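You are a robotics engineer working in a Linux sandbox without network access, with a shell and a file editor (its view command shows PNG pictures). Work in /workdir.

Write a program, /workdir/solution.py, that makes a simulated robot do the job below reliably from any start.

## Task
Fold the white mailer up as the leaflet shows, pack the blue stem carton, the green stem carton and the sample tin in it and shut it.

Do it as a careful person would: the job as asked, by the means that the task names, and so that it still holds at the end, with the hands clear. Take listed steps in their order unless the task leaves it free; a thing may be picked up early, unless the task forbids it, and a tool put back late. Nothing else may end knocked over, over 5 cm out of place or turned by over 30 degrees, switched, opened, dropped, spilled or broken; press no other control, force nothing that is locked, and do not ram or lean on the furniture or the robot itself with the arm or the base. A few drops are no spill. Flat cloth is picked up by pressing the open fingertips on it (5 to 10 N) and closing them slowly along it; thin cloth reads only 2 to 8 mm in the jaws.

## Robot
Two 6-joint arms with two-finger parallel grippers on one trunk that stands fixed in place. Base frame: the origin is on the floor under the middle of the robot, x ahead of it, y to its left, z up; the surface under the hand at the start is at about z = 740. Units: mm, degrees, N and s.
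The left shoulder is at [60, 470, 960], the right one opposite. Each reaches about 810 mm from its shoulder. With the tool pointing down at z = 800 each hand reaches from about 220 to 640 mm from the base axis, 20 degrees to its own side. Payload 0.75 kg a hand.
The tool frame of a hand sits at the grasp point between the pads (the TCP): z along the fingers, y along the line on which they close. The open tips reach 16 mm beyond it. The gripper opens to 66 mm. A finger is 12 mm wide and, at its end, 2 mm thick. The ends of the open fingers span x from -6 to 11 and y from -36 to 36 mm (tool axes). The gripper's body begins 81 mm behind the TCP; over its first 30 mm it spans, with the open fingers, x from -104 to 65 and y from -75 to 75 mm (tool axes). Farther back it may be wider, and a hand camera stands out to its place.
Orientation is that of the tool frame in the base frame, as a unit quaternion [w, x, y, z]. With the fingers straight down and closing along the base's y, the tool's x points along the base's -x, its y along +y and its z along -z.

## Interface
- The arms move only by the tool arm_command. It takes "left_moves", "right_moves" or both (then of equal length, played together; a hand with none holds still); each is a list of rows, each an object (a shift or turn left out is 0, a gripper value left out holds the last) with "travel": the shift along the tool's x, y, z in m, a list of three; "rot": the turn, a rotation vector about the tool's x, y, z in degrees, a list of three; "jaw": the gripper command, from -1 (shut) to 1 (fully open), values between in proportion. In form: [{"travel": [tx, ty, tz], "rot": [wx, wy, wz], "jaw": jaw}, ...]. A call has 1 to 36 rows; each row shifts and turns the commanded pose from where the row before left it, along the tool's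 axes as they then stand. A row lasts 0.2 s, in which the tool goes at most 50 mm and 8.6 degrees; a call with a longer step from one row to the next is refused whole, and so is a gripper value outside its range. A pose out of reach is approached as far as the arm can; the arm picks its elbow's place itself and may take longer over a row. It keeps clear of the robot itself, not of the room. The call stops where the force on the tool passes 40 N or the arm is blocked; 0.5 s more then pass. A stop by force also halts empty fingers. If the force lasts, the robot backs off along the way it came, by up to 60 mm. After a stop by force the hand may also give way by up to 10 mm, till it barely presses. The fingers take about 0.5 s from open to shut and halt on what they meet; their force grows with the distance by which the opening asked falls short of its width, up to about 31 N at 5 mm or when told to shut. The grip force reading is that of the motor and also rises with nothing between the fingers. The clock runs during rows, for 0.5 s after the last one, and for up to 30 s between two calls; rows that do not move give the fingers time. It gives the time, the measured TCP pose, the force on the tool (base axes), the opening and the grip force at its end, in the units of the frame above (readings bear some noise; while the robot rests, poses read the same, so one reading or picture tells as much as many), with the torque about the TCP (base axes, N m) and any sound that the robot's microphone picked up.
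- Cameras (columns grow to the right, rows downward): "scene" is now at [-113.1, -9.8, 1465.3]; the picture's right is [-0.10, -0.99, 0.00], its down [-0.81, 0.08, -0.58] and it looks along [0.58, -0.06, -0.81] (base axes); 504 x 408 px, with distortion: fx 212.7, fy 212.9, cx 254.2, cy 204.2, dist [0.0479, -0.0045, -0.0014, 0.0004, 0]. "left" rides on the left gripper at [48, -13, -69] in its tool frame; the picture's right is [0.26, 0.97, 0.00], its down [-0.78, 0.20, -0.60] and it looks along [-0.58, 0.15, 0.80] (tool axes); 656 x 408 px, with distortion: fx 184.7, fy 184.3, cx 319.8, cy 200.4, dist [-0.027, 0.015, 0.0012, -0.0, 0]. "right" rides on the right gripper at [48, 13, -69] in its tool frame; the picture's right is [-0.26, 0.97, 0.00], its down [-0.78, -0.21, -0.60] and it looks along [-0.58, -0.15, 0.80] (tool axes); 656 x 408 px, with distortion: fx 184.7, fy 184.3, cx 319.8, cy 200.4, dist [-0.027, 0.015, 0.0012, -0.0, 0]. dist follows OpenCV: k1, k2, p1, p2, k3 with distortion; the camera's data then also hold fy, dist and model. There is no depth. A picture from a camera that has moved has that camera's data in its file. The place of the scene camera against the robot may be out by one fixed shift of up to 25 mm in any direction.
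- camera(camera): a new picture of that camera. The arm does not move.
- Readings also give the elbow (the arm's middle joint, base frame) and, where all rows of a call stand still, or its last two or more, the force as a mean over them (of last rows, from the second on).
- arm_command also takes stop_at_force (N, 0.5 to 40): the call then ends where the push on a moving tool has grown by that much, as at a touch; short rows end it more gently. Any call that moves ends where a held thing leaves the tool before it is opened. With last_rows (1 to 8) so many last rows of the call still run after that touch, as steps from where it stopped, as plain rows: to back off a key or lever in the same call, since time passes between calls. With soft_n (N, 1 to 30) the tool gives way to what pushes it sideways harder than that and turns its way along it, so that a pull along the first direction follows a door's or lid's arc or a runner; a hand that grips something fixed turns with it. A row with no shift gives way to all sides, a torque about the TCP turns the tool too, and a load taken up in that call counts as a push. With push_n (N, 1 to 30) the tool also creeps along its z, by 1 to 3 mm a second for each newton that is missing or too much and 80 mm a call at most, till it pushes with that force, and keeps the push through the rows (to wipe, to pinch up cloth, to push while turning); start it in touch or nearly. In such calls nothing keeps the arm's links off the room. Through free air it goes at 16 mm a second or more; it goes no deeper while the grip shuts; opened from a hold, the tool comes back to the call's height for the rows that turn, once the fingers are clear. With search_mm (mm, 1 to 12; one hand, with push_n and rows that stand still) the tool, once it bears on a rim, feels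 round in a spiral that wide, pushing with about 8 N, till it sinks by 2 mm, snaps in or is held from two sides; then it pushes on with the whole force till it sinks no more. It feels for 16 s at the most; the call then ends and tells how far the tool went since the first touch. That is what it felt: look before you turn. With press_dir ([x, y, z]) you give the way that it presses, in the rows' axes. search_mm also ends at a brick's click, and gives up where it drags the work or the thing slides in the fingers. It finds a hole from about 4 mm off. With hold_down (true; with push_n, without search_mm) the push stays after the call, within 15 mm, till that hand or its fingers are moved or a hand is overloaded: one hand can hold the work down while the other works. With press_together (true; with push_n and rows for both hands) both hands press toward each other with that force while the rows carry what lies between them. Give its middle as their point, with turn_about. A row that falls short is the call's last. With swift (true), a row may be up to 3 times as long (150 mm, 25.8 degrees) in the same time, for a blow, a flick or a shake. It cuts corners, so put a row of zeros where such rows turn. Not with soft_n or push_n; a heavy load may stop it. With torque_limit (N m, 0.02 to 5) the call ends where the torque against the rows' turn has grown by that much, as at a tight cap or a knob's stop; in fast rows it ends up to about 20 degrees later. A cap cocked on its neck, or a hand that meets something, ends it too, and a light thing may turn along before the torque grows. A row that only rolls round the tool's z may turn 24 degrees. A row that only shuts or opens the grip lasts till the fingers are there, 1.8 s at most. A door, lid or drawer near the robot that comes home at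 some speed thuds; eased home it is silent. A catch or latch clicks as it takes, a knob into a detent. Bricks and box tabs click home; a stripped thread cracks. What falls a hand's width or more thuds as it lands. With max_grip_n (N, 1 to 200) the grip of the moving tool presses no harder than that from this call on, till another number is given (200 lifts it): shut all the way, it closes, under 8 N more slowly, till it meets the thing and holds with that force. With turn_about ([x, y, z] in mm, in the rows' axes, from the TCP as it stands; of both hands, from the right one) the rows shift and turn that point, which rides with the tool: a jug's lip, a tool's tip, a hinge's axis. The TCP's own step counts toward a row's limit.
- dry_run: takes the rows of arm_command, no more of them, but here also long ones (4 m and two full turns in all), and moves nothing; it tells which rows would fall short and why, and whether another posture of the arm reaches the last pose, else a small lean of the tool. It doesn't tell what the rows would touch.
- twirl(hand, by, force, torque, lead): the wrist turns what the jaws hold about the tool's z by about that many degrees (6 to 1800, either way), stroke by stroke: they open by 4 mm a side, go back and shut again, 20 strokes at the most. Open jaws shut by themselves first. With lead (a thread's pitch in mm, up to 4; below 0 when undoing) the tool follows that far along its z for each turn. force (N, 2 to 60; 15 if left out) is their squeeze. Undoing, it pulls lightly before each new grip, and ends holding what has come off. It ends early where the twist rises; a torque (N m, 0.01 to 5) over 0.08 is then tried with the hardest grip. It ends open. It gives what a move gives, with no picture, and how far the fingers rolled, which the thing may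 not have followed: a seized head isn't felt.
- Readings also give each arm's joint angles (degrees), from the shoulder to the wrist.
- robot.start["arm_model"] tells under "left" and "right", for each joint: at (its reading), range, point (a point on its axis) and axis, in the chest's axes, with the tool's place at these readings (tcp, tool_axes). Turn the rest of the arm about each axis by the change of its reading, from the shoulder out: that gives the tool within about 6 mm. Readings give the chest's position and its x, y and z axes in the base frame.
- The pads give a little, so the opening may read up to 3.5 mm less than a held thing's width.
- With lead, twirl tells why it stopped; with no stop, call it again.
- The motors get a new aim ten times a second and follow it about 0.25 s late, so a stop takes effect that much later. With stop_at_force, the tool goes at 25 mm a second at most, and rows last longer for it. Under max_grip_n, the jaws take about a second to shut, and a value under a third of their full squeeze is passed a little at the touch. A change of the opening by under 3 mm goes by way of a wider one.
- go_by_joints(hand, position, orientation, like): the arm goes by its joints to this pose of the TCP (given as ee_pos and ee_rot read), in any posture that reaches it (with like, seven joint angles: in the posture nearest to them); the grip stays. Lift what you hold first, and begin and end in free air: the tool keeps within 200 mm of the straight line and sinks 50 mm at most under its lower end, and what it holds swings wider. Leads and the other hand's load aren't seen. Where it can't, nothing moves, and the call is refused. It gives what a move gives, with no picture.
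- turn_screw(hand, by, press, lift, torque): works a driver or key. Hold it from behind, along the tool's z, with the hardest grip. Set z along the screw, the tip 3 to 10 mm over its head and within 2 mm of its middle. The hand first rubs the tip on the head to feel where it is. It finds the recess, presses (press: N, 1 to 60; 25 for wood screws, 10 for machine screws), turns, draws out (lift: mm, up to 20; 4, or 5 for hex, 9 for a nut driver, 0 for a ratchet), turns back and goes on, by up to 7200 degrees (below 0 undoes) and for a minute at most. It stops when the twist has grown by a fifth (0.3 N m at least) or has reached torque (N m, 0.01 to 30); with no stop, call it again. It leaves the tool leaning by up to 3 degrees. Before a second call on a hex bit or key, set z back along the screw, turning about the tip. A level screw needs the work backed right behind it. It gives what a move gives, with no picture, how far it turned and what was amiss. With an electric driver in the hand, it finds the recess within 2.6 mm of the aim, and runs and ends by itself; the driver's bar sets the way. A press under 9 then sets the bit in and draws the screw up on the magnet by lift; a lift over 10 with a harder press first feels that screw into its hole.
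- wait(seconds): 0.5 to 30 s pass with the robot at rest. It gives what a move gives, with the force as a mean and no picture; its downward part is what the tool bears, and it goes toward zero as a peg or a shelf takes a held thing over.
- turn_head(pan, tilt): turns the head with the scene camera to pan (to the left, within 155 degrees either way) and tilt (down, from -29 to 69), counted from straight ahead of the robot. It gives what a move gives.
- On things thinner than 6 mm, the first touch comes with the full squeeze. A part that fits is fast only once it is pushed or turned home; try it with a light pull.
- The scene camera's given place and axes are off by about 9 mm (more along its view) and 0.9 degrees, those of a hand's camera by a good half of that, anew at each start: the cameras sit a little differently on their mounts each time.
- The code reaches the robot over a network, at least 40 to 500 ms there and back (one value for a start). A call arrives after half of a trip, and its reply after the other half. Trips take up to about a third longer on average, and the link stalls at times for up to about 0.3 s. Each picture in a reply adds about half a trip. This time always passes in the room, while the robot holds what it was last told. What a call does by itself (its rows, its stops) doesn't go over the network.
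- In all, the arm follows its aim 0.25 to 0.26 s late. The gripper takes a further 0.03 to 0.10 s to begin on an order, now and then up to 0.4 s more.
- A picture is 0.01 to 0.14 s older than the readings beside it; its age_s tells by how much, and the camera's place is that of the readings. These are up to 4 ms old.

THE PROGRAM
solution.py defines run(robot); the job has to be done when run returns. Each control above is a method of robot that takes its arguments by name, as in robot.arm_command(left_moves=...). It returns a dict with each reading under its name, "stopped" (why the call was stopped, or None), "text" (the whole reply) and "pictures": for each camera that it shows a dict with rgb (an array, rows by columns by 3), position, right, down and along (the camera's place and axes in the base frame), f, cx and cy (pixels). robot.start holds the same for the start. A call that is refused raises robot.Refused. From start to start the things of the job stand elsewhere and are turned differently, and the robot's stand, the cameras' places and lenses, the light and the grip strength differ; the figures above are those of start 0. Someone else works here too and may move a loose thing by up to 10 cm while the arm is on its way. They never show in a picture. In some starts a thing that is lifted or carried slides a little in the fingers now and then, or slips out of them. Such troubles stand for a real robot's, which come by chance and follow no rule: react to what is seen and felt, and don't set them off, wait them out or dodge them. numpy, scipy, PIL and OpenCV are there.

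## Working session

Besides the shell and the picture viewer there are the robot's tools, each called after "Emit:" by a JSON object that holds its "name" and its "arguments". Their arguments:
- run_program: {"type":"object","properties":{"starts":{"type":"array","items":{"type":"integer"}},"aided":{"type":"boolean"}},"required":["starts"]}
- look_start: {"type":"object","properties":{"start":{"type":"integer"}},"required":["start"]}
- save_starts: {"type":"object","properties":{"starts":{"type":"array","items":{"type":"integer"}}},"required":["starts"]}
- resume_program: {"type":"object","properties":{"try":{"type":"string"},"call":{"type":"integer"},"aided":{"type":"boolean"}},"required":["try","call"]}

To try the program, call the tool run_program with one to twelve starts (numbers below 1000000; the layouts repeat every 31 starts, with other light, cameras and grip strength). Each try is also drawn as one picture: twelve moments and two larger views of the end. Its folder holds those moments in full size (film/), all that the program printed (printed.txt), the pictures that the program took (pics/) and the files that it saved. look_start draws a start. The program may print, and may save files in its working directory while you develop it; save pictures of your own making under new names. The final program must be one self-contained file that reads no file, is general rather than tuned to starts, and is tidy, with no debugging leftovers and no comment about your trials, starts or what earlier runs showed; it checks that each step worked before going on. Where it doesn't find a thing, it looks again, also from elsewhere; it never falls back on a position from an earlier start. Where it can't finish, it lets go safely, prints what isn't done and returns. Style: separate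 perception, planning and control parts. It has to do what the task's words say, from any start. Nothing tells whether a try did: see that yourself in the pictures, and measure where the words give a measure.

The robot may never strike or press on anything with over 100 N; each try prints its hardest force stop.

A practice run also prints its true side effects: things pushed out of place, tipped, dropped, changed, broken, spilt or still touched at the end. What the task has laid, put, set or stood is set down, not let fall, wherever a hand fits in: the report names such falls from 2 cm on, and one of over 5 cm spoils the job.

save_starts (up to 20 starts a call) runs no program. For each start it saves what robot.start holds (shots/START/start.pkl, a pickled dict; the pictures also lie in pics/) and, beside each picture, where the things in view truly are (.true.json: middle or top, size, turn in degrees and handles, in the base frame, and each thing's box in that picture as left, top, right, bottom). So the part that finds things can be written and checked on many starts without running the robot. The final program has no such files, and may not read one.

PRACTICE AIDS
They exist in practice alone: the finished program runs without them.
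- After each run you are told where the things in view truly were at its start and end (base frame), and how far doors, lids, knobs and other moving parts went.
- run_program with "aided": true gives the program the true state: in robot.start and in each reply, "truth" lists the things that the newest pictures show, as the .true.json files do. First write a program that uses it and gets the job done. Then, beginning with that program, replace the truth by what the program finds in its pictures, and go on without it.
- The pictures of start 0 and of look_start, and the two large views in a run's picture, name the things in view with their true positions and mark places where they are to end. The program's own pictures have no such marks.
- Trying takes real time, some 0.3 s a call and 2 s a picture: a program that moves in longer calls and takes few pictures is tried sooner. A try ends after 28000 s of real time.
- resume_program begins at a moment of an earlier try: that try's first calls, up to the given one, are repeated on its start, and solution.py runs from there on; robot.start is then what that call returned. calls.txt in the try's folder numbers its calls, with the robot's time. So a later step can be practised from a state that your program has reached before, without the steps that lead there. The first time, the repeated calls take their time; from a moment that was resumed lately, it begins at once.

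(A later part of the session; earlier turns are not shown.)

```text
truly, at the start (base frame, mm): white mailer middle [336.0, -105.0, 741.0], turned -107.0 degrees; blue stem carton middle [388.0, 151.0, 749.0], turned -23.0 degrees; white mailer inside top [340.0, -106.0, 743.0], turned -107.0 degrees; green stem carton middle [296.0, -385.0, 749.0], turned -20.0 degrees; sample tin middle [540.0, -376.0, 748.0], turned -114.0 degrees; white mailer left front ear middle [289.0, 24.0, 741.0], turned to -0.0 degrees (shut 90.0, open 0.0); white mailer left outer wall middle [372.0, 10.0, 741.0], turned to -0.0 degrees (shut 90.0, open 0.0); white mailer front wall middle [255.0, -79.0, 741.0], turned to 0.0 degrees (shut 90.0, open 0.0); white mailer left wall top middle [383.0, 43.0, 741.0], turned to 0.0 degrees (shut 90.0, open 0.0); white mailer left inner wall middle [393.0, 76.0, 741.0], turned to 0.0 degrees (shut 90.0, open 0.0); white mailer right inner wall middle [280.0, -285.0, 741.0], turned to 0.0 degrees (shut 90.0, open 0.0); white mailer left back ear middle [449.0, -26.0, 741.0], turned to 0.0 degrees (shut 90.0, open 0.0); white mailer right wall top middle [290.0, -253.0, 741.0], turned to 0.0 degrees (shut 90.0, open 0.0); white mailer right back ear middle [384.0, -234.0, 741.0], turned to 0.0 degrees (shut 90.0, open 0.0); white mailer back wall middle [418.0, -130.0, 741.0], turned to -0.0 degrees (shut 90.0, open 0.0); white mailer right outer wall middle [300.0, -219.0, 741.0], turned to -0.0 degrees (shut 90.0, open 0.0)
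truly, at the end (base frame, mm): white mailer middle [392.0, -6.0, 742.0], turned -89.0 degrees; white mailer inside top [396.0, -6.0, 743.0], turned -89.0 degrees; white mailer right wall top middle [393.0, -91.0, 805.0], turned to 81.7 degrees (shut 90.0, open 0.0); white mailer left wall top middle [390.0, 80.0, 804.0], turned to 94.9 degrees (shut 90.0, open 0.0); white mailer right outer wall middle [393.0, -94.0, 773.0], turned to 89.6 degrees (shut 90.0, open 0.0); white mailer right inner wall middle [393.0, -87.0, 775.0], turned to 97.6 degrees (shut 90.0, open 0.0); white mailer right lid wing middle [394.0, -83.0, 779.0], turned to 89.1 degrees (shut 90.0, open 0.0); white mailer left outer wall middle [390.0, 83.0, 773.0], turned to 89.6 degrees (shut 90.0, open 0.0); white mailer left lid wing middle [391.0, 72.0, 779.0], turned to 88.7 degrees (shut 90.0, open 0.0); white mailer lid middle [392.0, -6.0, 802.0], turned to 91.2 degrees (shut 90.0, open 0.0)
truly, parts that move: white mailer left front ear turns from 90 (shut) to 0 (open) degrees: -0 at the start, -38.5 to 170.1 on the way, 89.5 at the end; white mailer left outer wall turns from 90 (shut) to 0 (open) degrees: -0 at the start, -0.1 to 90.4 on the way, 89.6 at the end; white mailer front wall turns from 90 (shut) to 0 (open) degrees: 0 at the start, 0 to 151.3 on the way, 88.8 at the end; white mailer left wall top turns from 90 (shut) to 0 (open) degrees: 0 at the start, 0 to 99 on the way, 94.9 at the end; white mailer left inner wall turns from 90 (shut) to 0 (open) degrees: 0 at the start, 0 to 109.1 on the way, 84.7 at the end; white mailer right inner wall turns from 90 (shut) to 0 (open) degrees: 0 at the start, 0 to 108.7 on the way, 97.6 at the end; white mailer left back ear turns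 from 90 (shut) to 0 (open) degrees: 0 at the start, -71.2 to 151 on the way, 89.5 at the end; white mailer right wall top turns from 90 (shut) to 0 (open) degrees: 0 at the start, -0.2 to 98.6 on the way, 81.7 at the end

start 143: the program ran to its end; ended at 1474 s after 682 calls; force stops 0; side effects: none; picture: runs/082_start143/film.png
truly, at the start (base frame, mm): white mailer middle [374.0, -139.0, 741.0], turned -104.0 degrees; blue stem carton middle [320.0, 121.0, 749.0], turned 17.0 degrees; white mailer inside top [378.0, -140.0, 743.0], turned -104.0 degrees; green stem carton middle [332.0, -420.0, 749.0], turned 33.0 degrees; sample tin middle [448.0, -424.0, 748.0], turned -60.0 degrees; white mailer left front ear middle [320.0, -13.0, 741.0], turned to -0.0 degrees (shut 90.0, open 0.0); white mailer front wall middle [292.0, -118.0, 741.0], turned to 0.0 degrees (shut 90.0, open 0.0); white mailer left outer wall middle [404.0, -23.0, 741.0], turned to -0.0 degrees (shut 90.0, open 0.0); white mailer left wall top middle [413.0, 11.0, 741.0], turned to 0.0 degrees (shut 90.0, open 0.0); white mailer left inner wall middle [421.0, 44.0, 741.0], turned to 0.0 degrees (shut 90.0, open 0.0); white mailer left back ear middle [483.0, -55.0, 741.0], turned to 0.0 degrees (shut 90.0, open 0.0); white mailer right front ear middle [266.0, -224.0, 741.0], turned to -0.0 degrees (shut 90.0, open 0.0); white mailer back wall middle [457.0, -161.0, 741.0], turned to -0.0 degrees (shut 90.0, open 0.0); white mailer right outer wall middle [344.0, -256.0, 741.0], turned to -0.0 degrees (shut 90.0, open 0.0); white mailer right inner wall middle [327.0, -323.0, 741.0], turned to 0.0 degrees (shut 90.0, open 0.0); white mailer right wall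 top middle [336.0, -289.0, 741.0], turned to 0.0 degrees (shut 90.0, open 0.0)
truly, at the end (base frame, mm): white mailer middle [402.0, -11.0, 741.0], turned -90.0 degrees; white mailer right wall top middle [402.0, -96.0, 805.0], turned to 81.6 degrees (shut 90.0, open 0.0); white mailer right outer wall middle [402.0, -100.0, 773.0], turned to 89.6 degrees (shut 90.0, open 0.0); white mailer left wall top middle [401.0, 74.0, 804.0], turned to 94.9 degrees (shut 90.0, open 0.0); white mailer right inner wall middle [402.0, -93.0, 775.0], turned to 97.7 degrees (shut 90.0, open 0.0); white mailer right lid wing middle [404.0, -87.0, 779.0], turned to 92.4 degrees (shut 90.0, open 0.0); white mailer left outer wall middle [401.0, 77.0, 773.0], turned to 89.6 degrees (shut 90.0, open 0.0); white mailer left inner wall middle [401.0, 71.0, 773.0], turned to 85.0 degrees (shut 90.0, open 0.0); white mailer left lid wing middle [403.0, 65.0, 779.0], turned to 91.3 degrees (shut 90.0, open 0.0); white mailer lid middle [402.0, -11.0, 802.0], turned to 91.6 degrees (shut 90.0, open 0.0); white mailer front wall middle [347.0, -12.0, 773.0], turned to 88.7 degrees (shut 90.0, open 0.0); white mailer tuck flap middle [351.0, -11.0, 772.0], turned to 88.0 degrees (shut 90.0, open 0.0)
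truly, parts that move: white mailer left front ear turns from 90 (shut) to 0 (open) degrees: -0 at the start, -43.2 to 165.4 on the way, 89.5 at the end; white mailer front wall turns from 90 (shut) to 0 (open) degrees: 0 at the start, 0 to 152.6 on the way, 88.7 at the end; white mailer left outer wall turns from 90 (shut) to 0 (open) degrees: -0 at the start, -1.5 to 90.4 on the way, 89.6 at the end; white mailer left wall top turns from 90 (shut) to 0 (open) degrees: 0 at the start, -0.1 to 99 on the way, 94.9 at the end; white mailer left inner wall turns from 90 (shut) to 0 (open) degrees: 0 at the start, 0 to 109.9 on the way, 85 at the end; white mailer left back ear turns from 90 (shut) to 0 (open) degrees: 0 at the start, -66.4 to 151.7 on the way, 89.5 at the end; white mailer right front ear turns from 90 (shut) to 0 (open) degrees: -0 at the start, -43.2 to 152.6 on the way, 89.5 at the end; white mailer back wall turns from 90 (shut) to 0 (open) degrees: -0 at the start, -0 to 159.2 on the way, 90.8 at the end

start 144: the program ran to its end; ended at 1466 s after 677 calls; force stops 0; side effects: none; picture: runs/082_start144/film.png
truly, at the start (base frame, mm): white mailer middle [356.0, -157.0, 741.0], turned -98.0 degrees; blue stem carton middle [471.0, 147.0, 749.0], turned -23.0 degrees; white mailer inside top [360.0, -158.0, 743.0], turned -98.0 degrees; green stem carton middle [339.0, -438.0, 749.0], turned 26.0 degrees; sample tin middle [472.0, -399.0, 748.0], turned -89.0 degrees; white mailer left front ear middle [288.0, -37.0, 741.0], turned to -0.0 degrees (shut 90.0, open 0.0); white mailer left outer wall middle [373.0, -38.0, 741.0], turned to -0.0 degrees (shut 90.0, open 0.0); white mailer left wall top middle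 [378.0, -4.0, 741.0], turned to 0.0 degrees (shut 90.0, open 0.0); white mailer left inner wall middle [383.0, 30.0, 741.0], turned to 0.0 degrees (shut 90.0, open 0.0); white mailer front wall middle [272.0, -145.0, 741.0], turned to 0.0 degrees (shut 90.0, open 0.0); white mailer left back ear middle [455.0, -62.0, 741.0], turned to 0.0 degrees (shut 90.0, open 0.0); white mailer back wall middle [441.0, -169.0, 741.0], turned to -0.0 degrees (shut 90.0, open 0.0); white mailer right front ear middle [257.0, -253.0, 741.0], turned to -0.0 degrees (shut 90.0, open 0.0); white mailer right inner wall middle [329.0, -344.0, 741.0], turned to 0.0 degrees (shut 90.0, open 0.0); white mailer right wall top middle [334.0, -310.0, 741.0], turned to 0.0 degrees (shut 90.0, open 0.0); white mailer right outer wall middle [339.0, -276.0, 741.0], turned to -0.0 degrees (shut 90.0, open 0.0)
truly, at the end (base frame, mm): white mailer middle [390.0, -8.0, 741.0], turned -90.0 degrees; white mailer inside top [394.0, -8.0, 743.0], turned -90.0 degrees; white mailer right wall top middle [391.0, -93.0, 805.0], turned to 82.1 degrees (shut 90.0, open 0.0); white mailer right outer wall middle [391.0, -96.0, 773.0], turned to 89.6 degrees (shut 90.0, open 0.0); white mailer right inner wall middle [391.0, -89.0, 774.0], turned to 97.2 degrees (shut 90.0, open 0.0); white mailer right lid wing middle [392.0, -84.0, 779.0], turned to 93.2 degrees (shut 90.0, open 0.0); white mailer left wall top middle [390.0, 77.0, 804.0], turned to 94.8 degrees (shut 90.0, open 0.0); white mailer left outer wall middle [390.0, 81.0, 773.0], turned to 89.6 degrees (shut 90.0, open 0.0); white mailer left inner wall middle [390.0, 74.0, 773.0], turned to 85.4 degrees (shut 90.0, open 0.0); white mailer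 left lid wing middle [391.0, 70.0, 779.0], turned to 88.0 degrees (shut 90.0, open 0.0); white mailer lid middle [391.0, -8.0, 802.0], turned to 91.2 degrees (shut 90.0, open 0.0); white mailer front wall middle [336.0, -8.0, 773.0], turned to 89.1 degrees (shut 90.0, open 0.0); white mailer tuck flap middle [339.0, -8.0, 772.0], turned to 88.4 degrees (shut 90.0, open 0.0)
truly, parts that move: white mailer left front ear turns from 90 (shut) to 0 (open) degrees: -0 at the start, -46 to 169.3 on the way, 89.5 at the end; white mailer left outer wall turns from 90 (shut) to 0 (open) degrees: -0 at the start, -0.7 to 90.4 on the way, 89.6 at the end; white mailer left wall top turns from 90 (shut) to 0 (open) degrees: 0 at the start, -0.2 to 99 on the way, 94.8 at the end; white mailer left inner wall turns from 90 (shut) to 0 (open) degrees: 0 at the start, 0 to 107.9 on the way, 85.4 at the end; white mailer front wall turns from 90 (shut) to 0 (open) degrees: 0 at the start, 0 to 153.4 on the way, 89.1 at the end; white mailer left back ear turns from 90 (shut) to 0 (open) degrees: 0 at the start, -62.8 to 153 on the way, 89.4 at the end; white mailer back wall turns from 90 (shut) to 0 (open) degrees: -0 at the start, -0 to 158.2 on the way, 91.2 at the end; white mailer right front ear turns from 90 (shut) to 0 (open) degrees: -0 at the start, -46 to 155 on the way, 89.5 at the end

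start 145: the program ran to its end; ended at 1391 s after 668 calls; force stops 1, the hardest at 40 N; side effects: none; picture: runs/082_start145/film.png
truly, at the start (base frame, mm): white mailer middle [364.0, -101.0, 741.0], turned -72.0 degrees; blue stem carton middle [482.0, 158.0, 749.0], turned -25.0 degrees; white mailer inside top [368.0, -100.0, 743.0], turned -72.0 degrees; green stem carton middle [483.0, -442.0, 749.0], turned 30.0 degrees; sample tin middle [383.0, -393.0, 748.0], turned -77.0 degrees; white mailer left outer wall middle [327.0, 13.0, 741.0], turned to -0.0 degrees (shut 90.0, open 0.0); white mailer left front ear middle [250.0, -23.0, 741.0], turned to -0.0 degrees (shut 90.0, open 0.0); white mailer left wall top middle [316.0, 46.0, 741.0], turned to 0.0 degrees (shut 90.0, open 0.0); white mailer left inner wall middle [306.0, 79.0, 741.0], turned to 0.0 degrees (shut 90.0, open 0.0); white mailer left back ear middle [411.0, 28.0, 741.0], turned to 0.0 degrees (shut 90.0, open 0.0); white mailer front wall middle [283.0, -127.0, 741.0], turned to 0.0 degrees (shut 90.0, open 0.0); white mailer back wall middle [445.0, -75.0, 741.0], turned to -0.0 degrees (shut 90.0, open 0.0); white mailer left lid wing middle [495.0, 46.0, 741.0], turned to 0.0 degrees (shut 90.0, open 0.0); white mailer right front ear middle [317.0, -230.0, 741.0], turned to -0.0 degrees (shut 90.0, open 0.0); white mailer lid middle [525.0, -49.0, 741.0], turned to -0.0 degrees (shut 90.0, open 0.0); white mailer right outer wall middle [401.0, -215.0, 741.0], turned to -0.0 degrees (shut 90.0, open 0.0)
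truly, at the end (base frame, mm): white mailer right wall top middle [403.0, -93.0, 805.0], turned to 81.4 degrees (shut 90.0, open 0.0); white mailer left wall top middle [398.0, 78.0, 804.0], turned to 94.8 degrees (shut 90.0, open 0.0); white mailer right outer wall middle [403.0, -96.0, 773.0], turned to 89.6 degrees (shut 90.0, open 0.0); white mailer right inner wall middle [403.0, -89.0, 775.0], turned to 97.9 degrees (shut 90.0, open 0.0); white mailer right lid wing middle [404.0, -85.0, 779.0], turned to 89.1 degrees (shut 90.0, open 0.0); white mailer left outer wall middle [398.0, 81.0, 773.0], turned to 89.6 degrees (shut 90.0, open 0.0); white mailer left inner wall middle [398.0, 74.0, 773.0], turned to 84.7 degrees (shut 90.0, open 0.0); white mailer left lid wing middle [400.0, 70.0, 779.0], turned to 88.9 degrees (shut 90.0, open 0.0); white mailer lid middle [401.0, -7.0, 802.0], turned to 91.5 degrees (shut 90.0, open 0.0); white mailer front wall middle [346.0, -9.0, 773.0], turned to 89.5 degrees (shut 90.0, open 0.0); white mailer tuck flap middle [349.0, -9.0, 772.0], turned to 88.0 degrees (shut 90.0, open 0.0)
truly, parts that move: white mailer left outer wall turns from 90 (shut) to 0 (open) degrees: -0 at the start, -0.1 to 90.4 on the way, 89.6 at the end; white mailer left front ear turns from 90 (shut) to 0 (open) degrees: -0 at the start, -41.8 to 166.4 on the way, 89.5 at the end; white mailer left wall top turns from 90 (shut) to 0 (open) degrees: 0 at the start, -0.1 to 99.1 on the way, 94.8 at the end; white mailer left inner wall turns from 90 (shut) to 0 (open) degrees: 0 at the start, 0 to 109.2 on the way, 84.7 at the end; white mailer left back ear turns from 90 (shut) to 0 (open) degrees: 0 at the start, -66.9 to 147 on the way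, 89.5 at the end; white mailer front wall turns from 90 (shut) to 0 (open) degrees: 0 at the start, 0 to 152.2 on the way, 89.5 at the end; white mailer back wall turns from 90 (shut) to 0 (open) degrees: -0 at the start, -0 to 159.4 on the way, 90.9 at the end; white mailer left lid wing turns from 90 (shut) to 0 (open) degrees: 0 at the start, -17.3 to 148.5 on the way, 88.9 at the end

start 146: the program ran to its end; ended at 1451 s after 670 calls; force stops 0; side effects: none; picture: runs/082_start146/film.png
truly, at the start (base frame, mm): white mailer middle [355.0, -104.0, 741.0], turned -72.0 degrees; blue stem carton middle [442.0, 130.0, 749.0], turned -15.0 degrees; white mailer inside top [359.0, -102.0, 743.0], turned -72.0 degrees; green stem carton middle [345.0, -400.0, 749.0], turned -12.0 degrees; sample tin middle [504.0, -236.0, 748.0], turned -71.0 degrees; white mailer left outer wall middle [318.0, 11.0, 741.0], turned to -0.0 degrees (shut 90.0, open 0.0); white mailer left back ear middle [401.0, 26.0, 741.0], turned to 0.0 degrees (shut 90.0, open 0.0); white mailer left wall top middle [307.0, 44.0, 741.0], turned to 0.0 degrees (shut 90.0, open 0.0); white mailer right front ear middle [308.0, -233.0, 741.0], turned to -0.0 degrees (shut 90.0, open 0.0); white mailer right wall top middle [403.0, -251.0, 741.0], turned to 0.0 degrees (shut 90.0, open 0.0); white mailer right inner wall middle [413.0, -283.0, 741.0], turned to 0.0 degrees (shut 90.0, open 0.0); white mailer right outer wall middle [392.0, -218.0, 741.0], turned to -0.0 degrees (shut 90.0, open 0.0); white mailer left inner wall middle [296.0, 76.0, 741.0], turned to 0.0 degrees (shut 90.0, open 0.0); white mailer left front ear middle [241.0, -26.0, 741.0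], turned to -0.0 degrees (shut 90.0, open 0.0); white mailer back wall middle [436.0, -77.0, 741.0], turned to -0.0 degrees (shut 90.0, open 0.0); white mailer left lid wing middle [485.0, 44.0, 741.0], turned to 0.0 degrees (shut 90.0, open 0.0)
truly, at the end (base frame, mm): white mailer middle [385.0, 4.0, 742.0], turned -89.0 degrees; white mailer inside top [389.0, 4.0, 743.0], turned -89.0 degrees; white mailer right wall top middle [387.0, -82.0, 805.0], turned to 81.2 degrees (shut 90.0, open 0.0); white mailer left wall top middle [384.0, 89.0, 804.0], turned to 95.0 degrees (shut 90.0, open 0.0); white mailer right outer wall middle [387.0, -85.0, 773.0], turned to 89.6 degrees (shut 90.0, open 0.0); white mailer left outer wall middle [384.0, 92.0, 773.0], turned to 89.6 degrees (shut 90.0, open 0.0); white mailer right inner wall middle [387.0, -78.0, 775.0], turned to 98.1 degrees (shut 90.0, open 0.0); white mailer right lid wing middle [388.0, -74.0, 779.0], turned to 89.1 degrees (shut 90.0, open 0.0); white mailer left inner wall middle [384.0, 85.0, 773.0], turned to 84.7 degrees (shut 90.0, open 0.0); white mailer left lid wing middle [385.0, 81.0, 779.0], turned to 88.7 degrees (shut 90.0, open 0.0); white mailer lid middle [386.0, 4.0, 802.0], turned to 91.2 degrees (shut 90.0, open 0.0)
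truly, parts that move: white mailer left outer wall turns from 90 (shut) to 0 (open) degrees: -0 at the start, -2.2 to 90.4 on the way, 89.6 at the end; white mailer left back ear turns from 90 (shut) to 0 (open) degrees: 0 at the start, -68.8 to 147.3 on the way, 89.5 at the end; white mailer left wall top turns from 90 (shut) to 0 (open) degrees: 0 at the start, -0.2 to 99 on the way, 95 at the end; white mailer right front ear turns from 90 (shut) to 0 (open) degrees: -0 at the start, -37.3 to 153.3 on the way, 89.5 at the end; white mailer right wall top turns from 90 (shut) to 0 (open) degrees: 0 at the start, 0 to 99.4 on the way, 81.2 at the end; white mailer right inner wall turns from 90 (shut) to 0 (open) degrees: 0 at the start, -0.1 to 108.7 on the way, 98.1 at the end; white mailer right outer wall turns from 90 (shut) to 0 (open) degrees: -0 at the start, -0 to 90.4 on the way, 89.6 at the end; white mailer left inner wall turns from 90 (shut) to 0 (open) degrees: 0 at the start, 0 to 109.3 on the way, 84.7 at the end

start 147: the program ran to its end; ended at 1486 s after 684 calls; force stops 0; side effects: none; picture: runs/082_start147/film.png
truly, at the start (base frame, mm): white mailer middle [352.0, -86.0, 741.0], turned -74.0 degrees; blue stem carton middle [415.0, 159.0, 749.0], turned 18.0 degrees; white mailer inside top [356.0, -85.0, 743.0], turned -74.0 degrees; green stem carton middle [301.0, -369.0, 749.0], turned 19.0 degrees; sample tin middle [448.0, -428.0, 748.0], turned -70.0 degrees; white mailer left outer wall middle [319.0, 29.0, 741.0], turned to -0.0 degrees (shut 90.0, open 0.0); white mailer left front ear middle [241.0, -5.0, 741.0], turned to -0.0 degrees (shut 90.0, open 0.0); white mailer left wall top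 middle [310.0, 63.0, 741.0], turned to 0.0 degrees (shut 90.0, open 0.0); white mailer left inner wall middle [301.0, 96.0, 741.0], turned to 0.0 degrees (shut 90.0, open 0.0); white mailer left back ear middle [403.0, 41.0, 741.0], turned to 0.0 degrees (shut 90.0, open 0.0); white mailer front wall middle [270.0, -110.0, 741.0], turned to 0.0 degrees (shut 90.0, open 0.0); white mailer back wall middle [434.0, -63.0, 741.0], turned to -0.0 degrees (shut 90.0, open 0.0); white mailer left lid wing middle [488.0, 56.0, 741.0], turned to 0.0 degrees (shut 90.0, open 0.0); white mailer right front ear middle [300.0, -214.0, 741.0], turned to -0.0 degrees (shut 90.0, open 0.0); white mailer lid middle [515.0, -40.0, 741.0], turned to -0.0 degrees (shut 90.0, open 0.0); white mailer right outer wall middle [384.0, -202.0, 741.0], turned to -0.0 degrees (shut 90.0, open 0.0)
truly, at the end (base frame, mm): white mailer middle [390.0, -3.0, 741.0], turned -89.0 degrees; white mailer inside top [394.0, -3.0, 743.0], turned -89.0 degrees; white mailer right wall top middle [392.0, -88.0, 805.0], turned to 81.5 degrees (shut 90.0, open 0.0); white mailer left wall top middle [388.0, 82.0, 805.0], turned to 85.6 degrees (shut 90.0, open 0.0); white mailer right outer wall middle [392.0, -92.0, 773.0], turned to 89.6 degrees (shut 90.0, open 0.0); white mailer left outer wall middle [388.0, 85.0, 773.0], turned to 89.6 degrees (shut 90.0, open 0.0); white mailer right inner wall middle [392.0, -85.0, 775.0], turned to 97.8 degrees (shut 90.0, open 0.0); white mailer right lid wing middle [393.0, -79.0, 779.0], turned to 93.0 degrees (shut 90.0, open 0.0); white mailer left inner wall middle [388.0, 78.0, 774.0], turned to 93.8 degrees (shut 90.0, open 0.0); white mailer left lid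 wing middle [389.0, 74.0, 779.0], turned to 89.0 degrees (shut 90.0, open 0.0); white mailer lid middle [390.0, -3.0, 802.0], turned to 91.2 degrees (shut 90.0, open 0.0)
truly, parts that move: white mailer left outer wall turns from 90 (shut) to 0 (open) degrees: -0 at the start, -0.2 to 90.4 on the way, 89.6 at the end; white mailer left front ear turns from 90 (shut) to 0 (open) degrees: -0 at the start, -42.1 to 170 on the way, 89.5 at the end; white mailer left wall top turns from 90 (shut) to 0 (open) degrees: 0 at the start, -0.4 to 99 on the way, 85.6 at the end; white mailer left inner wall turns from 90 (shut) to 0 (open) degrees: 0 at the start, 0 to 108.9 on the way, 93.8 at the end; white mailer left back ear turns from 90 (shut) to 0 (open) degrees: 0 at the start, -63.6 to 153.2 on the way, 89.5 at the end; white mailer front wall turns from 90 (shut) to 0 (open) degrees: 0 at the start, 0 to 152.3 on the way, 89.1 at the end; white mailer back wall turns from 90 (shut) to 0 (open) degrees: -0 at the start, -0 to 158.4 on the way, 91.2 at the end; white mailer left lid wing turns from 90 (shut) to 0 (open) degrees: 0 at the start, -19 to 149.2 on the way, 89 at the end

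start 148: the program ran to its end; ended at 1735 s after 672 calls; force stops 0; side effects: none; picture: runs/082_start148/film.png
truly, at the start (base frame, mm): white mailer middle [332.0, -146.0, 741.0], turned -85.0 degrees; blue stem carton middle [428.0, 167.0, 749.0], turned 5.0 degrees; white mailer inside top [336.0, -146.0, 743.0], turned -85.0 degrees; green stem carton middle [423.0, -421.0, 749.0], turned 3.0 degrees; sample tin middle [587.0, -321.0, 748.0], turned -111.0 degrees; white mailer left wall top middle [318.0, 8.0, 741.0], turned to 0.0 degrees (shut 90.0, open 0.0); white mailer left inner wall middle [315.0, 42.0, 741.0], turned to 0.0 degrees (shut 90.0, open 0.0); white mailer left outer wall middle [322.0, -27.0, 741.0], turned to -0.0 degrees (shut 90.0, open 0.0); white mailer left back ear middle [406.0, -31.0, 741.0], turned to 0.0 degrees (shut 90.0, open 0.0); white mailer right inner wall middle [349.0, -335.0, 741.0], turned to 0.0 degrees (shut 90.0, open 0.0); white mailer right wall top middle [346.0, -301.0, 741.0], turned to 0.0 degrees (shut 90.0, open 0.0); white mailer left front ear middle [239.0, -46.0, 741.0], turned to -0.0 degrees (shut 90.0, open 0.0); white mailer right outer wall middle [343.0, -266.0, 741.0], turned to -0.0 degrees (shut 90.0, open 0.0); white mailer left lid wing middle [492.0, -31.0, 741.0], turned to 0.0 degrees (shut 90.0, open 0.0); white mailer right back ear middle [426.0, -247.0, 741.0], turned to 0.0 degrees (shut 90.0, open 0.0); white mailer right front ear middle [258.0, -262.0, 741.0], turned to -0.0 degrees (shut 90.0, open 0.0)
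truly, at the end (base frame, mm): white mailer middle [399.0, -11.0, 741.0], turned -89.0 degrees; white mailer inside top [403.0, -11.0, 743.0], turned -89.0 degrees; white mailer right wall top middle [401.0, -97.0, 805.0], turned to 82.0 degrees (shut 90.0, open 0.0); white mailer right outer wall middle [401.0, -100.0, 773.0], turned to 89.6 degrees (shut 90.0, open 0.0); white mailer left wall top middle [398.0, 74.0, 805.0], turned to 89.5 degrees (shut 90.0, open 0.0); white mailer right inner wall middle [401.0, -93.0, 774.0], turned to 97.3 degrees (shut 90.0, open 0.0); white mailer right lid wing middle [401.0, -87.0, 779.0], turned to 93.0 degrees (shut 90.0, open 0.0); white mailer left outer wall middle [398.0, 77.0, 773.0], turned to 89.6 degrees (shut 90.0, open 0.0); white mailer left lid wing middle [400.0, 66.0, 779.0], turned to 87.9 degrees (shut 90.0, open 0.0); white mailer lid middle [400.0, -11.0, 802.0], turned to 91.2 degrees (shut 90.0, open 0.0); white mailer front wall middle [345.0, -12.0, 773.0], turned to 89.1 degrees (shut 90.0, open 0.0); white mailer tuck flap middle [348.0, -12.0, 772.0], turned to 88.4 degrees (shut 90.0, open 0.0)
truly, parts that move: white mailer left wall top turns from 90 (shut) to 0 (open) degrees: 0 at the start, -0.1 to 99.1 on the way, 89.5 at the end; white mailer left inner wall turns from 90 (shut) to 0 (open) degrees: 0 at the start, 0 to 109.2 on the way, 90.9 at the end; white mailer left outer wall turns from 90 (shut) to 0 (open) degrees: -0 at the start, -0.1 to 90.4 on the way, 89.6 at the end; white mailer left back ear turns from 90 (shut) to 0 (open) degrees: 0 at the start, -70.8 to 148.6 on the way, 89.5 at the end; white mailer right inner wall turns from 90 (shut) to 0 (open) degrees: 0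 at the start, -0.3 to 108.2 on the way, 97.3 at the end; white mailer right wall top turns from 90 (shut) to 0 (open) degrees: 0 at the start, 0 to 98.5 on the way, 82 at the end; white mailer left front ear turns from 90 (shut) to 0 (open) degrees: -0 at the start, -51 to 169.8 on the way, 89.5 at the end; white mailer right outer wall turns from 90 (shut) to 0 (open) degrees: -0 at the start, -0.1 to 90.4 on the way, 89.6 at the end

start 151: the program ran to its end; ended at 1580 s after 694 calls; force stops 0; side effects: none; picture: runs/082_start151/film.png
truly, at the start (base frame, mm): white mailer middle [418.0, -148.0, 741.0], turned -112.0 degrees; blue stem carton middle [479.0, 125.0, 749.0], turned -13.0 degrees; white mailer inside top [422.0, -150.0, 743.0], turned -112.0 degrees; green stem carton middle [440.0, -437.0, 749.0], turned -19.0 degrees; sample tin middle [460.0, -346.0, 748.0], turned -77.0 degrees; white mailer left front ear middle [382.0, -16.0, 741.0], turned to -0.0 degrees (shut 90.0, open 0.0); white mailer front wall middle [339.0, -116.0, 741.0], turned to 0.0 degrees (shut 90.0, open 0.0); white mailer left outer wall middle [464.0, -37.0, 741.0], turned to -0.0 degrees (shut 90.0, open 0.0); white mailer left wall top middle [477.0, -5.0, 741.0], turned to 0.0 degrees (shut 90.0, open 0.0); white mailer left inner wall middle [490.0, 27.0, 741.0], turned to 0.0 degrees (shut 90.0, open 0.0); white mailer right inner wall middle [347.0, -323.0, 741.0], turned to 0.0 degrees (shut 90.0, open 0.0); white mailer right wall top middle [360.0, -292.0, 741.0], turned to 0.0 degrees (shut 90.0, open 0.0); white mailer right front ear middle [299.0, -217.0, 741.0], turned to -0.0 degrees (shut 90.0, open 0.0); white mailer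 right back ear middle [455.0, -281.0, 741.0], turned to 0.0 degrees (shut 90.0, open 0.0); white mailer right outer wall middle [373.0, -260.0, 741.0], turned to -0.0 degrees (shut 90.0, open 0.0); white mailer left back ear middle [537.0, -80.0, 741.0], turned to 0.0 degrees (shut 90.0, open 0.0)
truly, at the end (base frame, mm): white mailer middle [388.0, -13.0, 742.0], turned -90.0 degrees; white mailer inside top [392.0, -13.0, 743.0], turned -90.0 degrees; white mailer right wall top middle [387.0, -98.0, 805.0], turned to 88.8 degrees (shut 90.0, open 0.0); white mailer right outer wall middle [387.0, -101.0, 773.0], turned to 89.6 degrees (shut 90.0, open 0.0); white mailer left wall top middle [388.0, 72.0, 804.0], turned to 95.0 degrees (shut 90.0, open 0.0); white mailer right inner wall middle [387.0, -94.0, 774.0], turned to 90.6 degrees (shut 90.0, open 0.0); white mailer right lid wing middle [388.0, -90.0, 779.0], turned to 89.0 degrees (shut 90.0, open 0.0); white mailer left outer wall middle [388.0, 76.0, 773.0], turned to 89.6 degrees (shut 90.0, open 0.0); white mailer left lid wing middle [389.0, 65.0, 779.0], turned to 88.6 degrees (shut 90.0, open 0.0); white mailer lid middle [388.0, -13.0, 802.0], turned to 91.2 degrees (shut 90.0, open 0.0); white mailer front wall middle [333.0, -13.0, 773.0], turned to 89.1 degrees (shut 90.0, open 0.0); white mailer tuck flap middle [336.0, -13.0, 772.0], turned to 88.4 degrees (shut 90.0, open 0.0)
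truly, parts that move: white mailer left front ear turns from 90 (shut) to 0 (open) degrees: -0 at the start, -48.2 to 165.1 on the way, 89.5 at the end; white mailer front wall turns from 90 (shut) to 0 (open) degrees: 0 at the start, 0 to 154 on the way, 89.1 at the end; white mailer left outer wall turns from 90 (shut) to 0 (open) degrees: -0 at the start, -0.1 to 90.4 on the way, 89.6 at the end; white mailer left wall top turns from 90 (shut) to 0 (open) degrees: 0 at the start, 0 to 99 on the way, 95 at the end; white mailer left inner wall turns from 90 (shut) to 0 (open) degrees: 0 at the start, 0 to 109.7 on the way, 84.8 at the end; white mailer right inner wall turns from 90 (shut) to 0 (open) degrees: 0 at the start, -0.1 to 108.6 on the way, 90.6 at the end; white mailer right wall top turns from 90 (shut) to 0 (open) degrees: 0 at the start, -0.1 to 99.3 on the way, 88.8 at the end; white mailer right front ear turns from 90 (shut) to 0 (open) degrees: -0 at the start, -48.2 to 154.8 on the way, 89.5 at the end

start 133: the program ran to its end; ended at 1468 s after 664 calls; force stops 0; side effects: none; picture: runs/082_start133/film.png
truly, at the start (base frame, mm): white mailer middle [382.0, -150.0, 741.0], turned -86.0 degrees; blue stem carton middle [468.0, 126.0, 749.0], turned -10.0 degrees; white mailer inside top [386.0, -149.0, 743.0], turned -86.0 degrees; green stem carton middle [359.0, -437.0, 749.0], turned 27.0 degrees; sample tin middle [474.0, -394.0, 748.0], turned -112.0 degrees; white mailer left wall top middle [370.0, 5.0, 741.0], turned to 0.0 degrees (shut 90.0, open 0.0); white mailer left outer wall middle [373.0, -30.0, 741.0], turned to -0.0 degrees (shut 90.0, open 0.0); white mailer left inner wall middle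 [367.0, 39.0, 741.0], turned to 0.0 degrees (shut 90.0, open 0.0); white mailer right inner wall middle [396.0, -338.0, 741.0], turned to 0.0 degrees (shut 90.0, open 0.0); white mailer left front ear middle [290.0, -48.0, 741.0], turned to -0.0 degrees (shut 90.0, open 0.0); white mailer right wall top middle [393.0, -304.0, 741.0], turned to 0.0 degrees (shut 90.0, open 0.0); white mailer right front ear middle [306.0, -264.0, 741.0], turned to -0.0 degrees (shut 90.0, open 0.0); white mailer left back ear middle [457.0, -35.0, 741.0], turned to 0.0 degrees (shut 90.0, open 0.0); white mailer right outer wall middle [390.0, -269.0, 741.0], turned to -0.0 degrees (shut 90.0, open 0.0); white mailer front wall middle [297.0, -156.0, 741.0], turned to 0.0 degrees (shut 90.0, open 0.0); white mailer back wall middle [467.0, -143.0, 741.0], turned to -0.0 degrees (shut 90.0, open 0.0)
truly, at the end (base frame, mm): white mailer middle [390.0, -6.0, 742.0], turned -88.0 degrees; white mailer inside top [394.0, -6.0, 743.0], turned -88.0 degrees; white mailer right wall top middle [393.0, -92.0, 805.0], turned to 89.0 degrees (shut 90.0, open 0.0); white mailer right outer wall middle [393.0, -95.0, 773.0], turned to 89.6 degrees (shut 90.0, open 0.0); white mailer left wall top middle [387.0, 79.0, 804.0], turned to 94.9 degrees (shut 90.0, open 0.0); white mailer right inner wall middle [393.0, -88.0, 774.0], turned to 90.4 degrees (shut 90.0, open 0.0); white mailer right lid wing middle [394.0, -82.0, 779.0], turned to 93.4 degrees (shut 90.0, open 0.0); white mailer left outer wall middle [387.0, 82.0, 773.0], turned to 89.6 degrees (shut 90.0, open 0.0); white mailer left inner wall middle [387.0, 75.0, 773.0], turned to 84.6 degrees (shut 90.0, open 0.0); white mailer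 left lid wing middle [388.0, 71.0, 779.0], turned to 88.8 degrees (shut 90.0, open 0.0); white mailer lid middle [390.0, -6.0, 802.0], turned to 91.2 degrees (shut 90.0, open 0.0); white mailer front wall middle [336.0, -8.0, 773.0], turned to 89.2 degrees (shut 90.0, open 0.0); white mailer tuck flap middle [339.0, -8.0, 772.0], turned to 88.4 degrees (shut 90.0, open 0.0)
truly, parts that move: white mailer left wall top turns from 90 (shut) to 0 (open) degrees: 0 at the start, -0.1 to 98.6 on the way, 94.9 at the end; white mailer left outer wall turns from 90 (shut) to 0 (open) degrees: -0 at the start, -0.3 to 90.4 on the way, 89.6 at the end; white mailer left inner wall turns from 90 (shut) to 0 (open) degrees: 0 at the start, 0 to 107.3 on the way, 84.6 at the end; white mailer right inner wall turns from 90 (shut) to 0 (open) degrees: 0 at the start, -0.2 to 109.1 on the way, 90.4 at the end; white mailer left front ear turns from 90 (shut) to 0 (open) degrees: -0 at the start, -51.8 to 168.5 on the way, 89.5 at the end; white mailer right wall top turns from 90 (shut) to 0 (open) degrees: 0 at the start, 0 to 99.1 on the way, 89 at the end; white mailer right front ear turns from 90 (shut) to 0 (open) degrees: -0 at the start, -51.8 to 153.8 on the way, 89.5 at the end; white mailer left back ear turns from 90 (shut) to 0 (open) degrees: 0 at the start, -71.2 to 150.5 on the way, 89.5 at the end
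```

```bash
cd /workdir && ./r 082; wc -l dev/t55.txt
```

```text
139:  !! route short right 6 4
145:STOP 131 (left hand): 40N
133:  2 fold the right wing in 0 # 664 ALL DONE t1468 real2699
139: 0 # 654 ALL DONE t1474 real2727
140:  2 fold the left wing in 2 fold the right wing in 1 # 727 ALL DONE t1648 real3041
141: 1 # 690 ALL DONE t1584 real2678
142:  2 bend the lid back 1 # 694 ALL DONE t1472 real2653
143:  2 fold the left wing in 2 fold the right wing in 0 # 682 ALL DONE t1474 real2796
144:  2 fold the right wing in 1 # 677 ALL DONE t1466 real2801
145: 0 # 668 ALL DONE t1391 real2400
146: 0 # 670 ALL DONE t1451 real2567
147:  2 fold the right wing in 0 # 684 ALL DONE t1486 real2805
148:  2 fold the right wing in 0 # 672 ALL DONE t1735 real3041
151: 1 # 694 ALL DONE t1580 real2848
06:10:36
830 dev/t55.txt
```

```bash
cd /workdir && ps aux | grep -v grep | grep python | head; wc -l dev/t55.txt; head -5 dev/t55.txt; wc -l src/*.py
```

```text
830 dev/t55.txt
129 154 right_back_ear 14.5 15.0 41.0 41.0 2.3 0.98
129 168 back 48.8 48.8 215.2 261.7 102.9 0.88
129 168 right_back_ear 16.2 16.6 50.7 64.5 44.2 0.88
129 189 right_front_ear 9.8 17.0 38.0 39.8 2.2 0.97
129 205 front 53.6 54.0 103.3 119.7 68.0 0.91
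   112 src/00_head.py
    95 src/10_card.py
    27 src/15_things.py
   141 src/20_arm.py
   472 src/30_vision.py
    67 src/35_things.py
   253 src/40_control.py
   172 src/50_plan.py
   230 src/55_folds.py
   126 src/57_table.py
   327 src/60_workplace.py
   455 src/70_job.py
  2477 total
```

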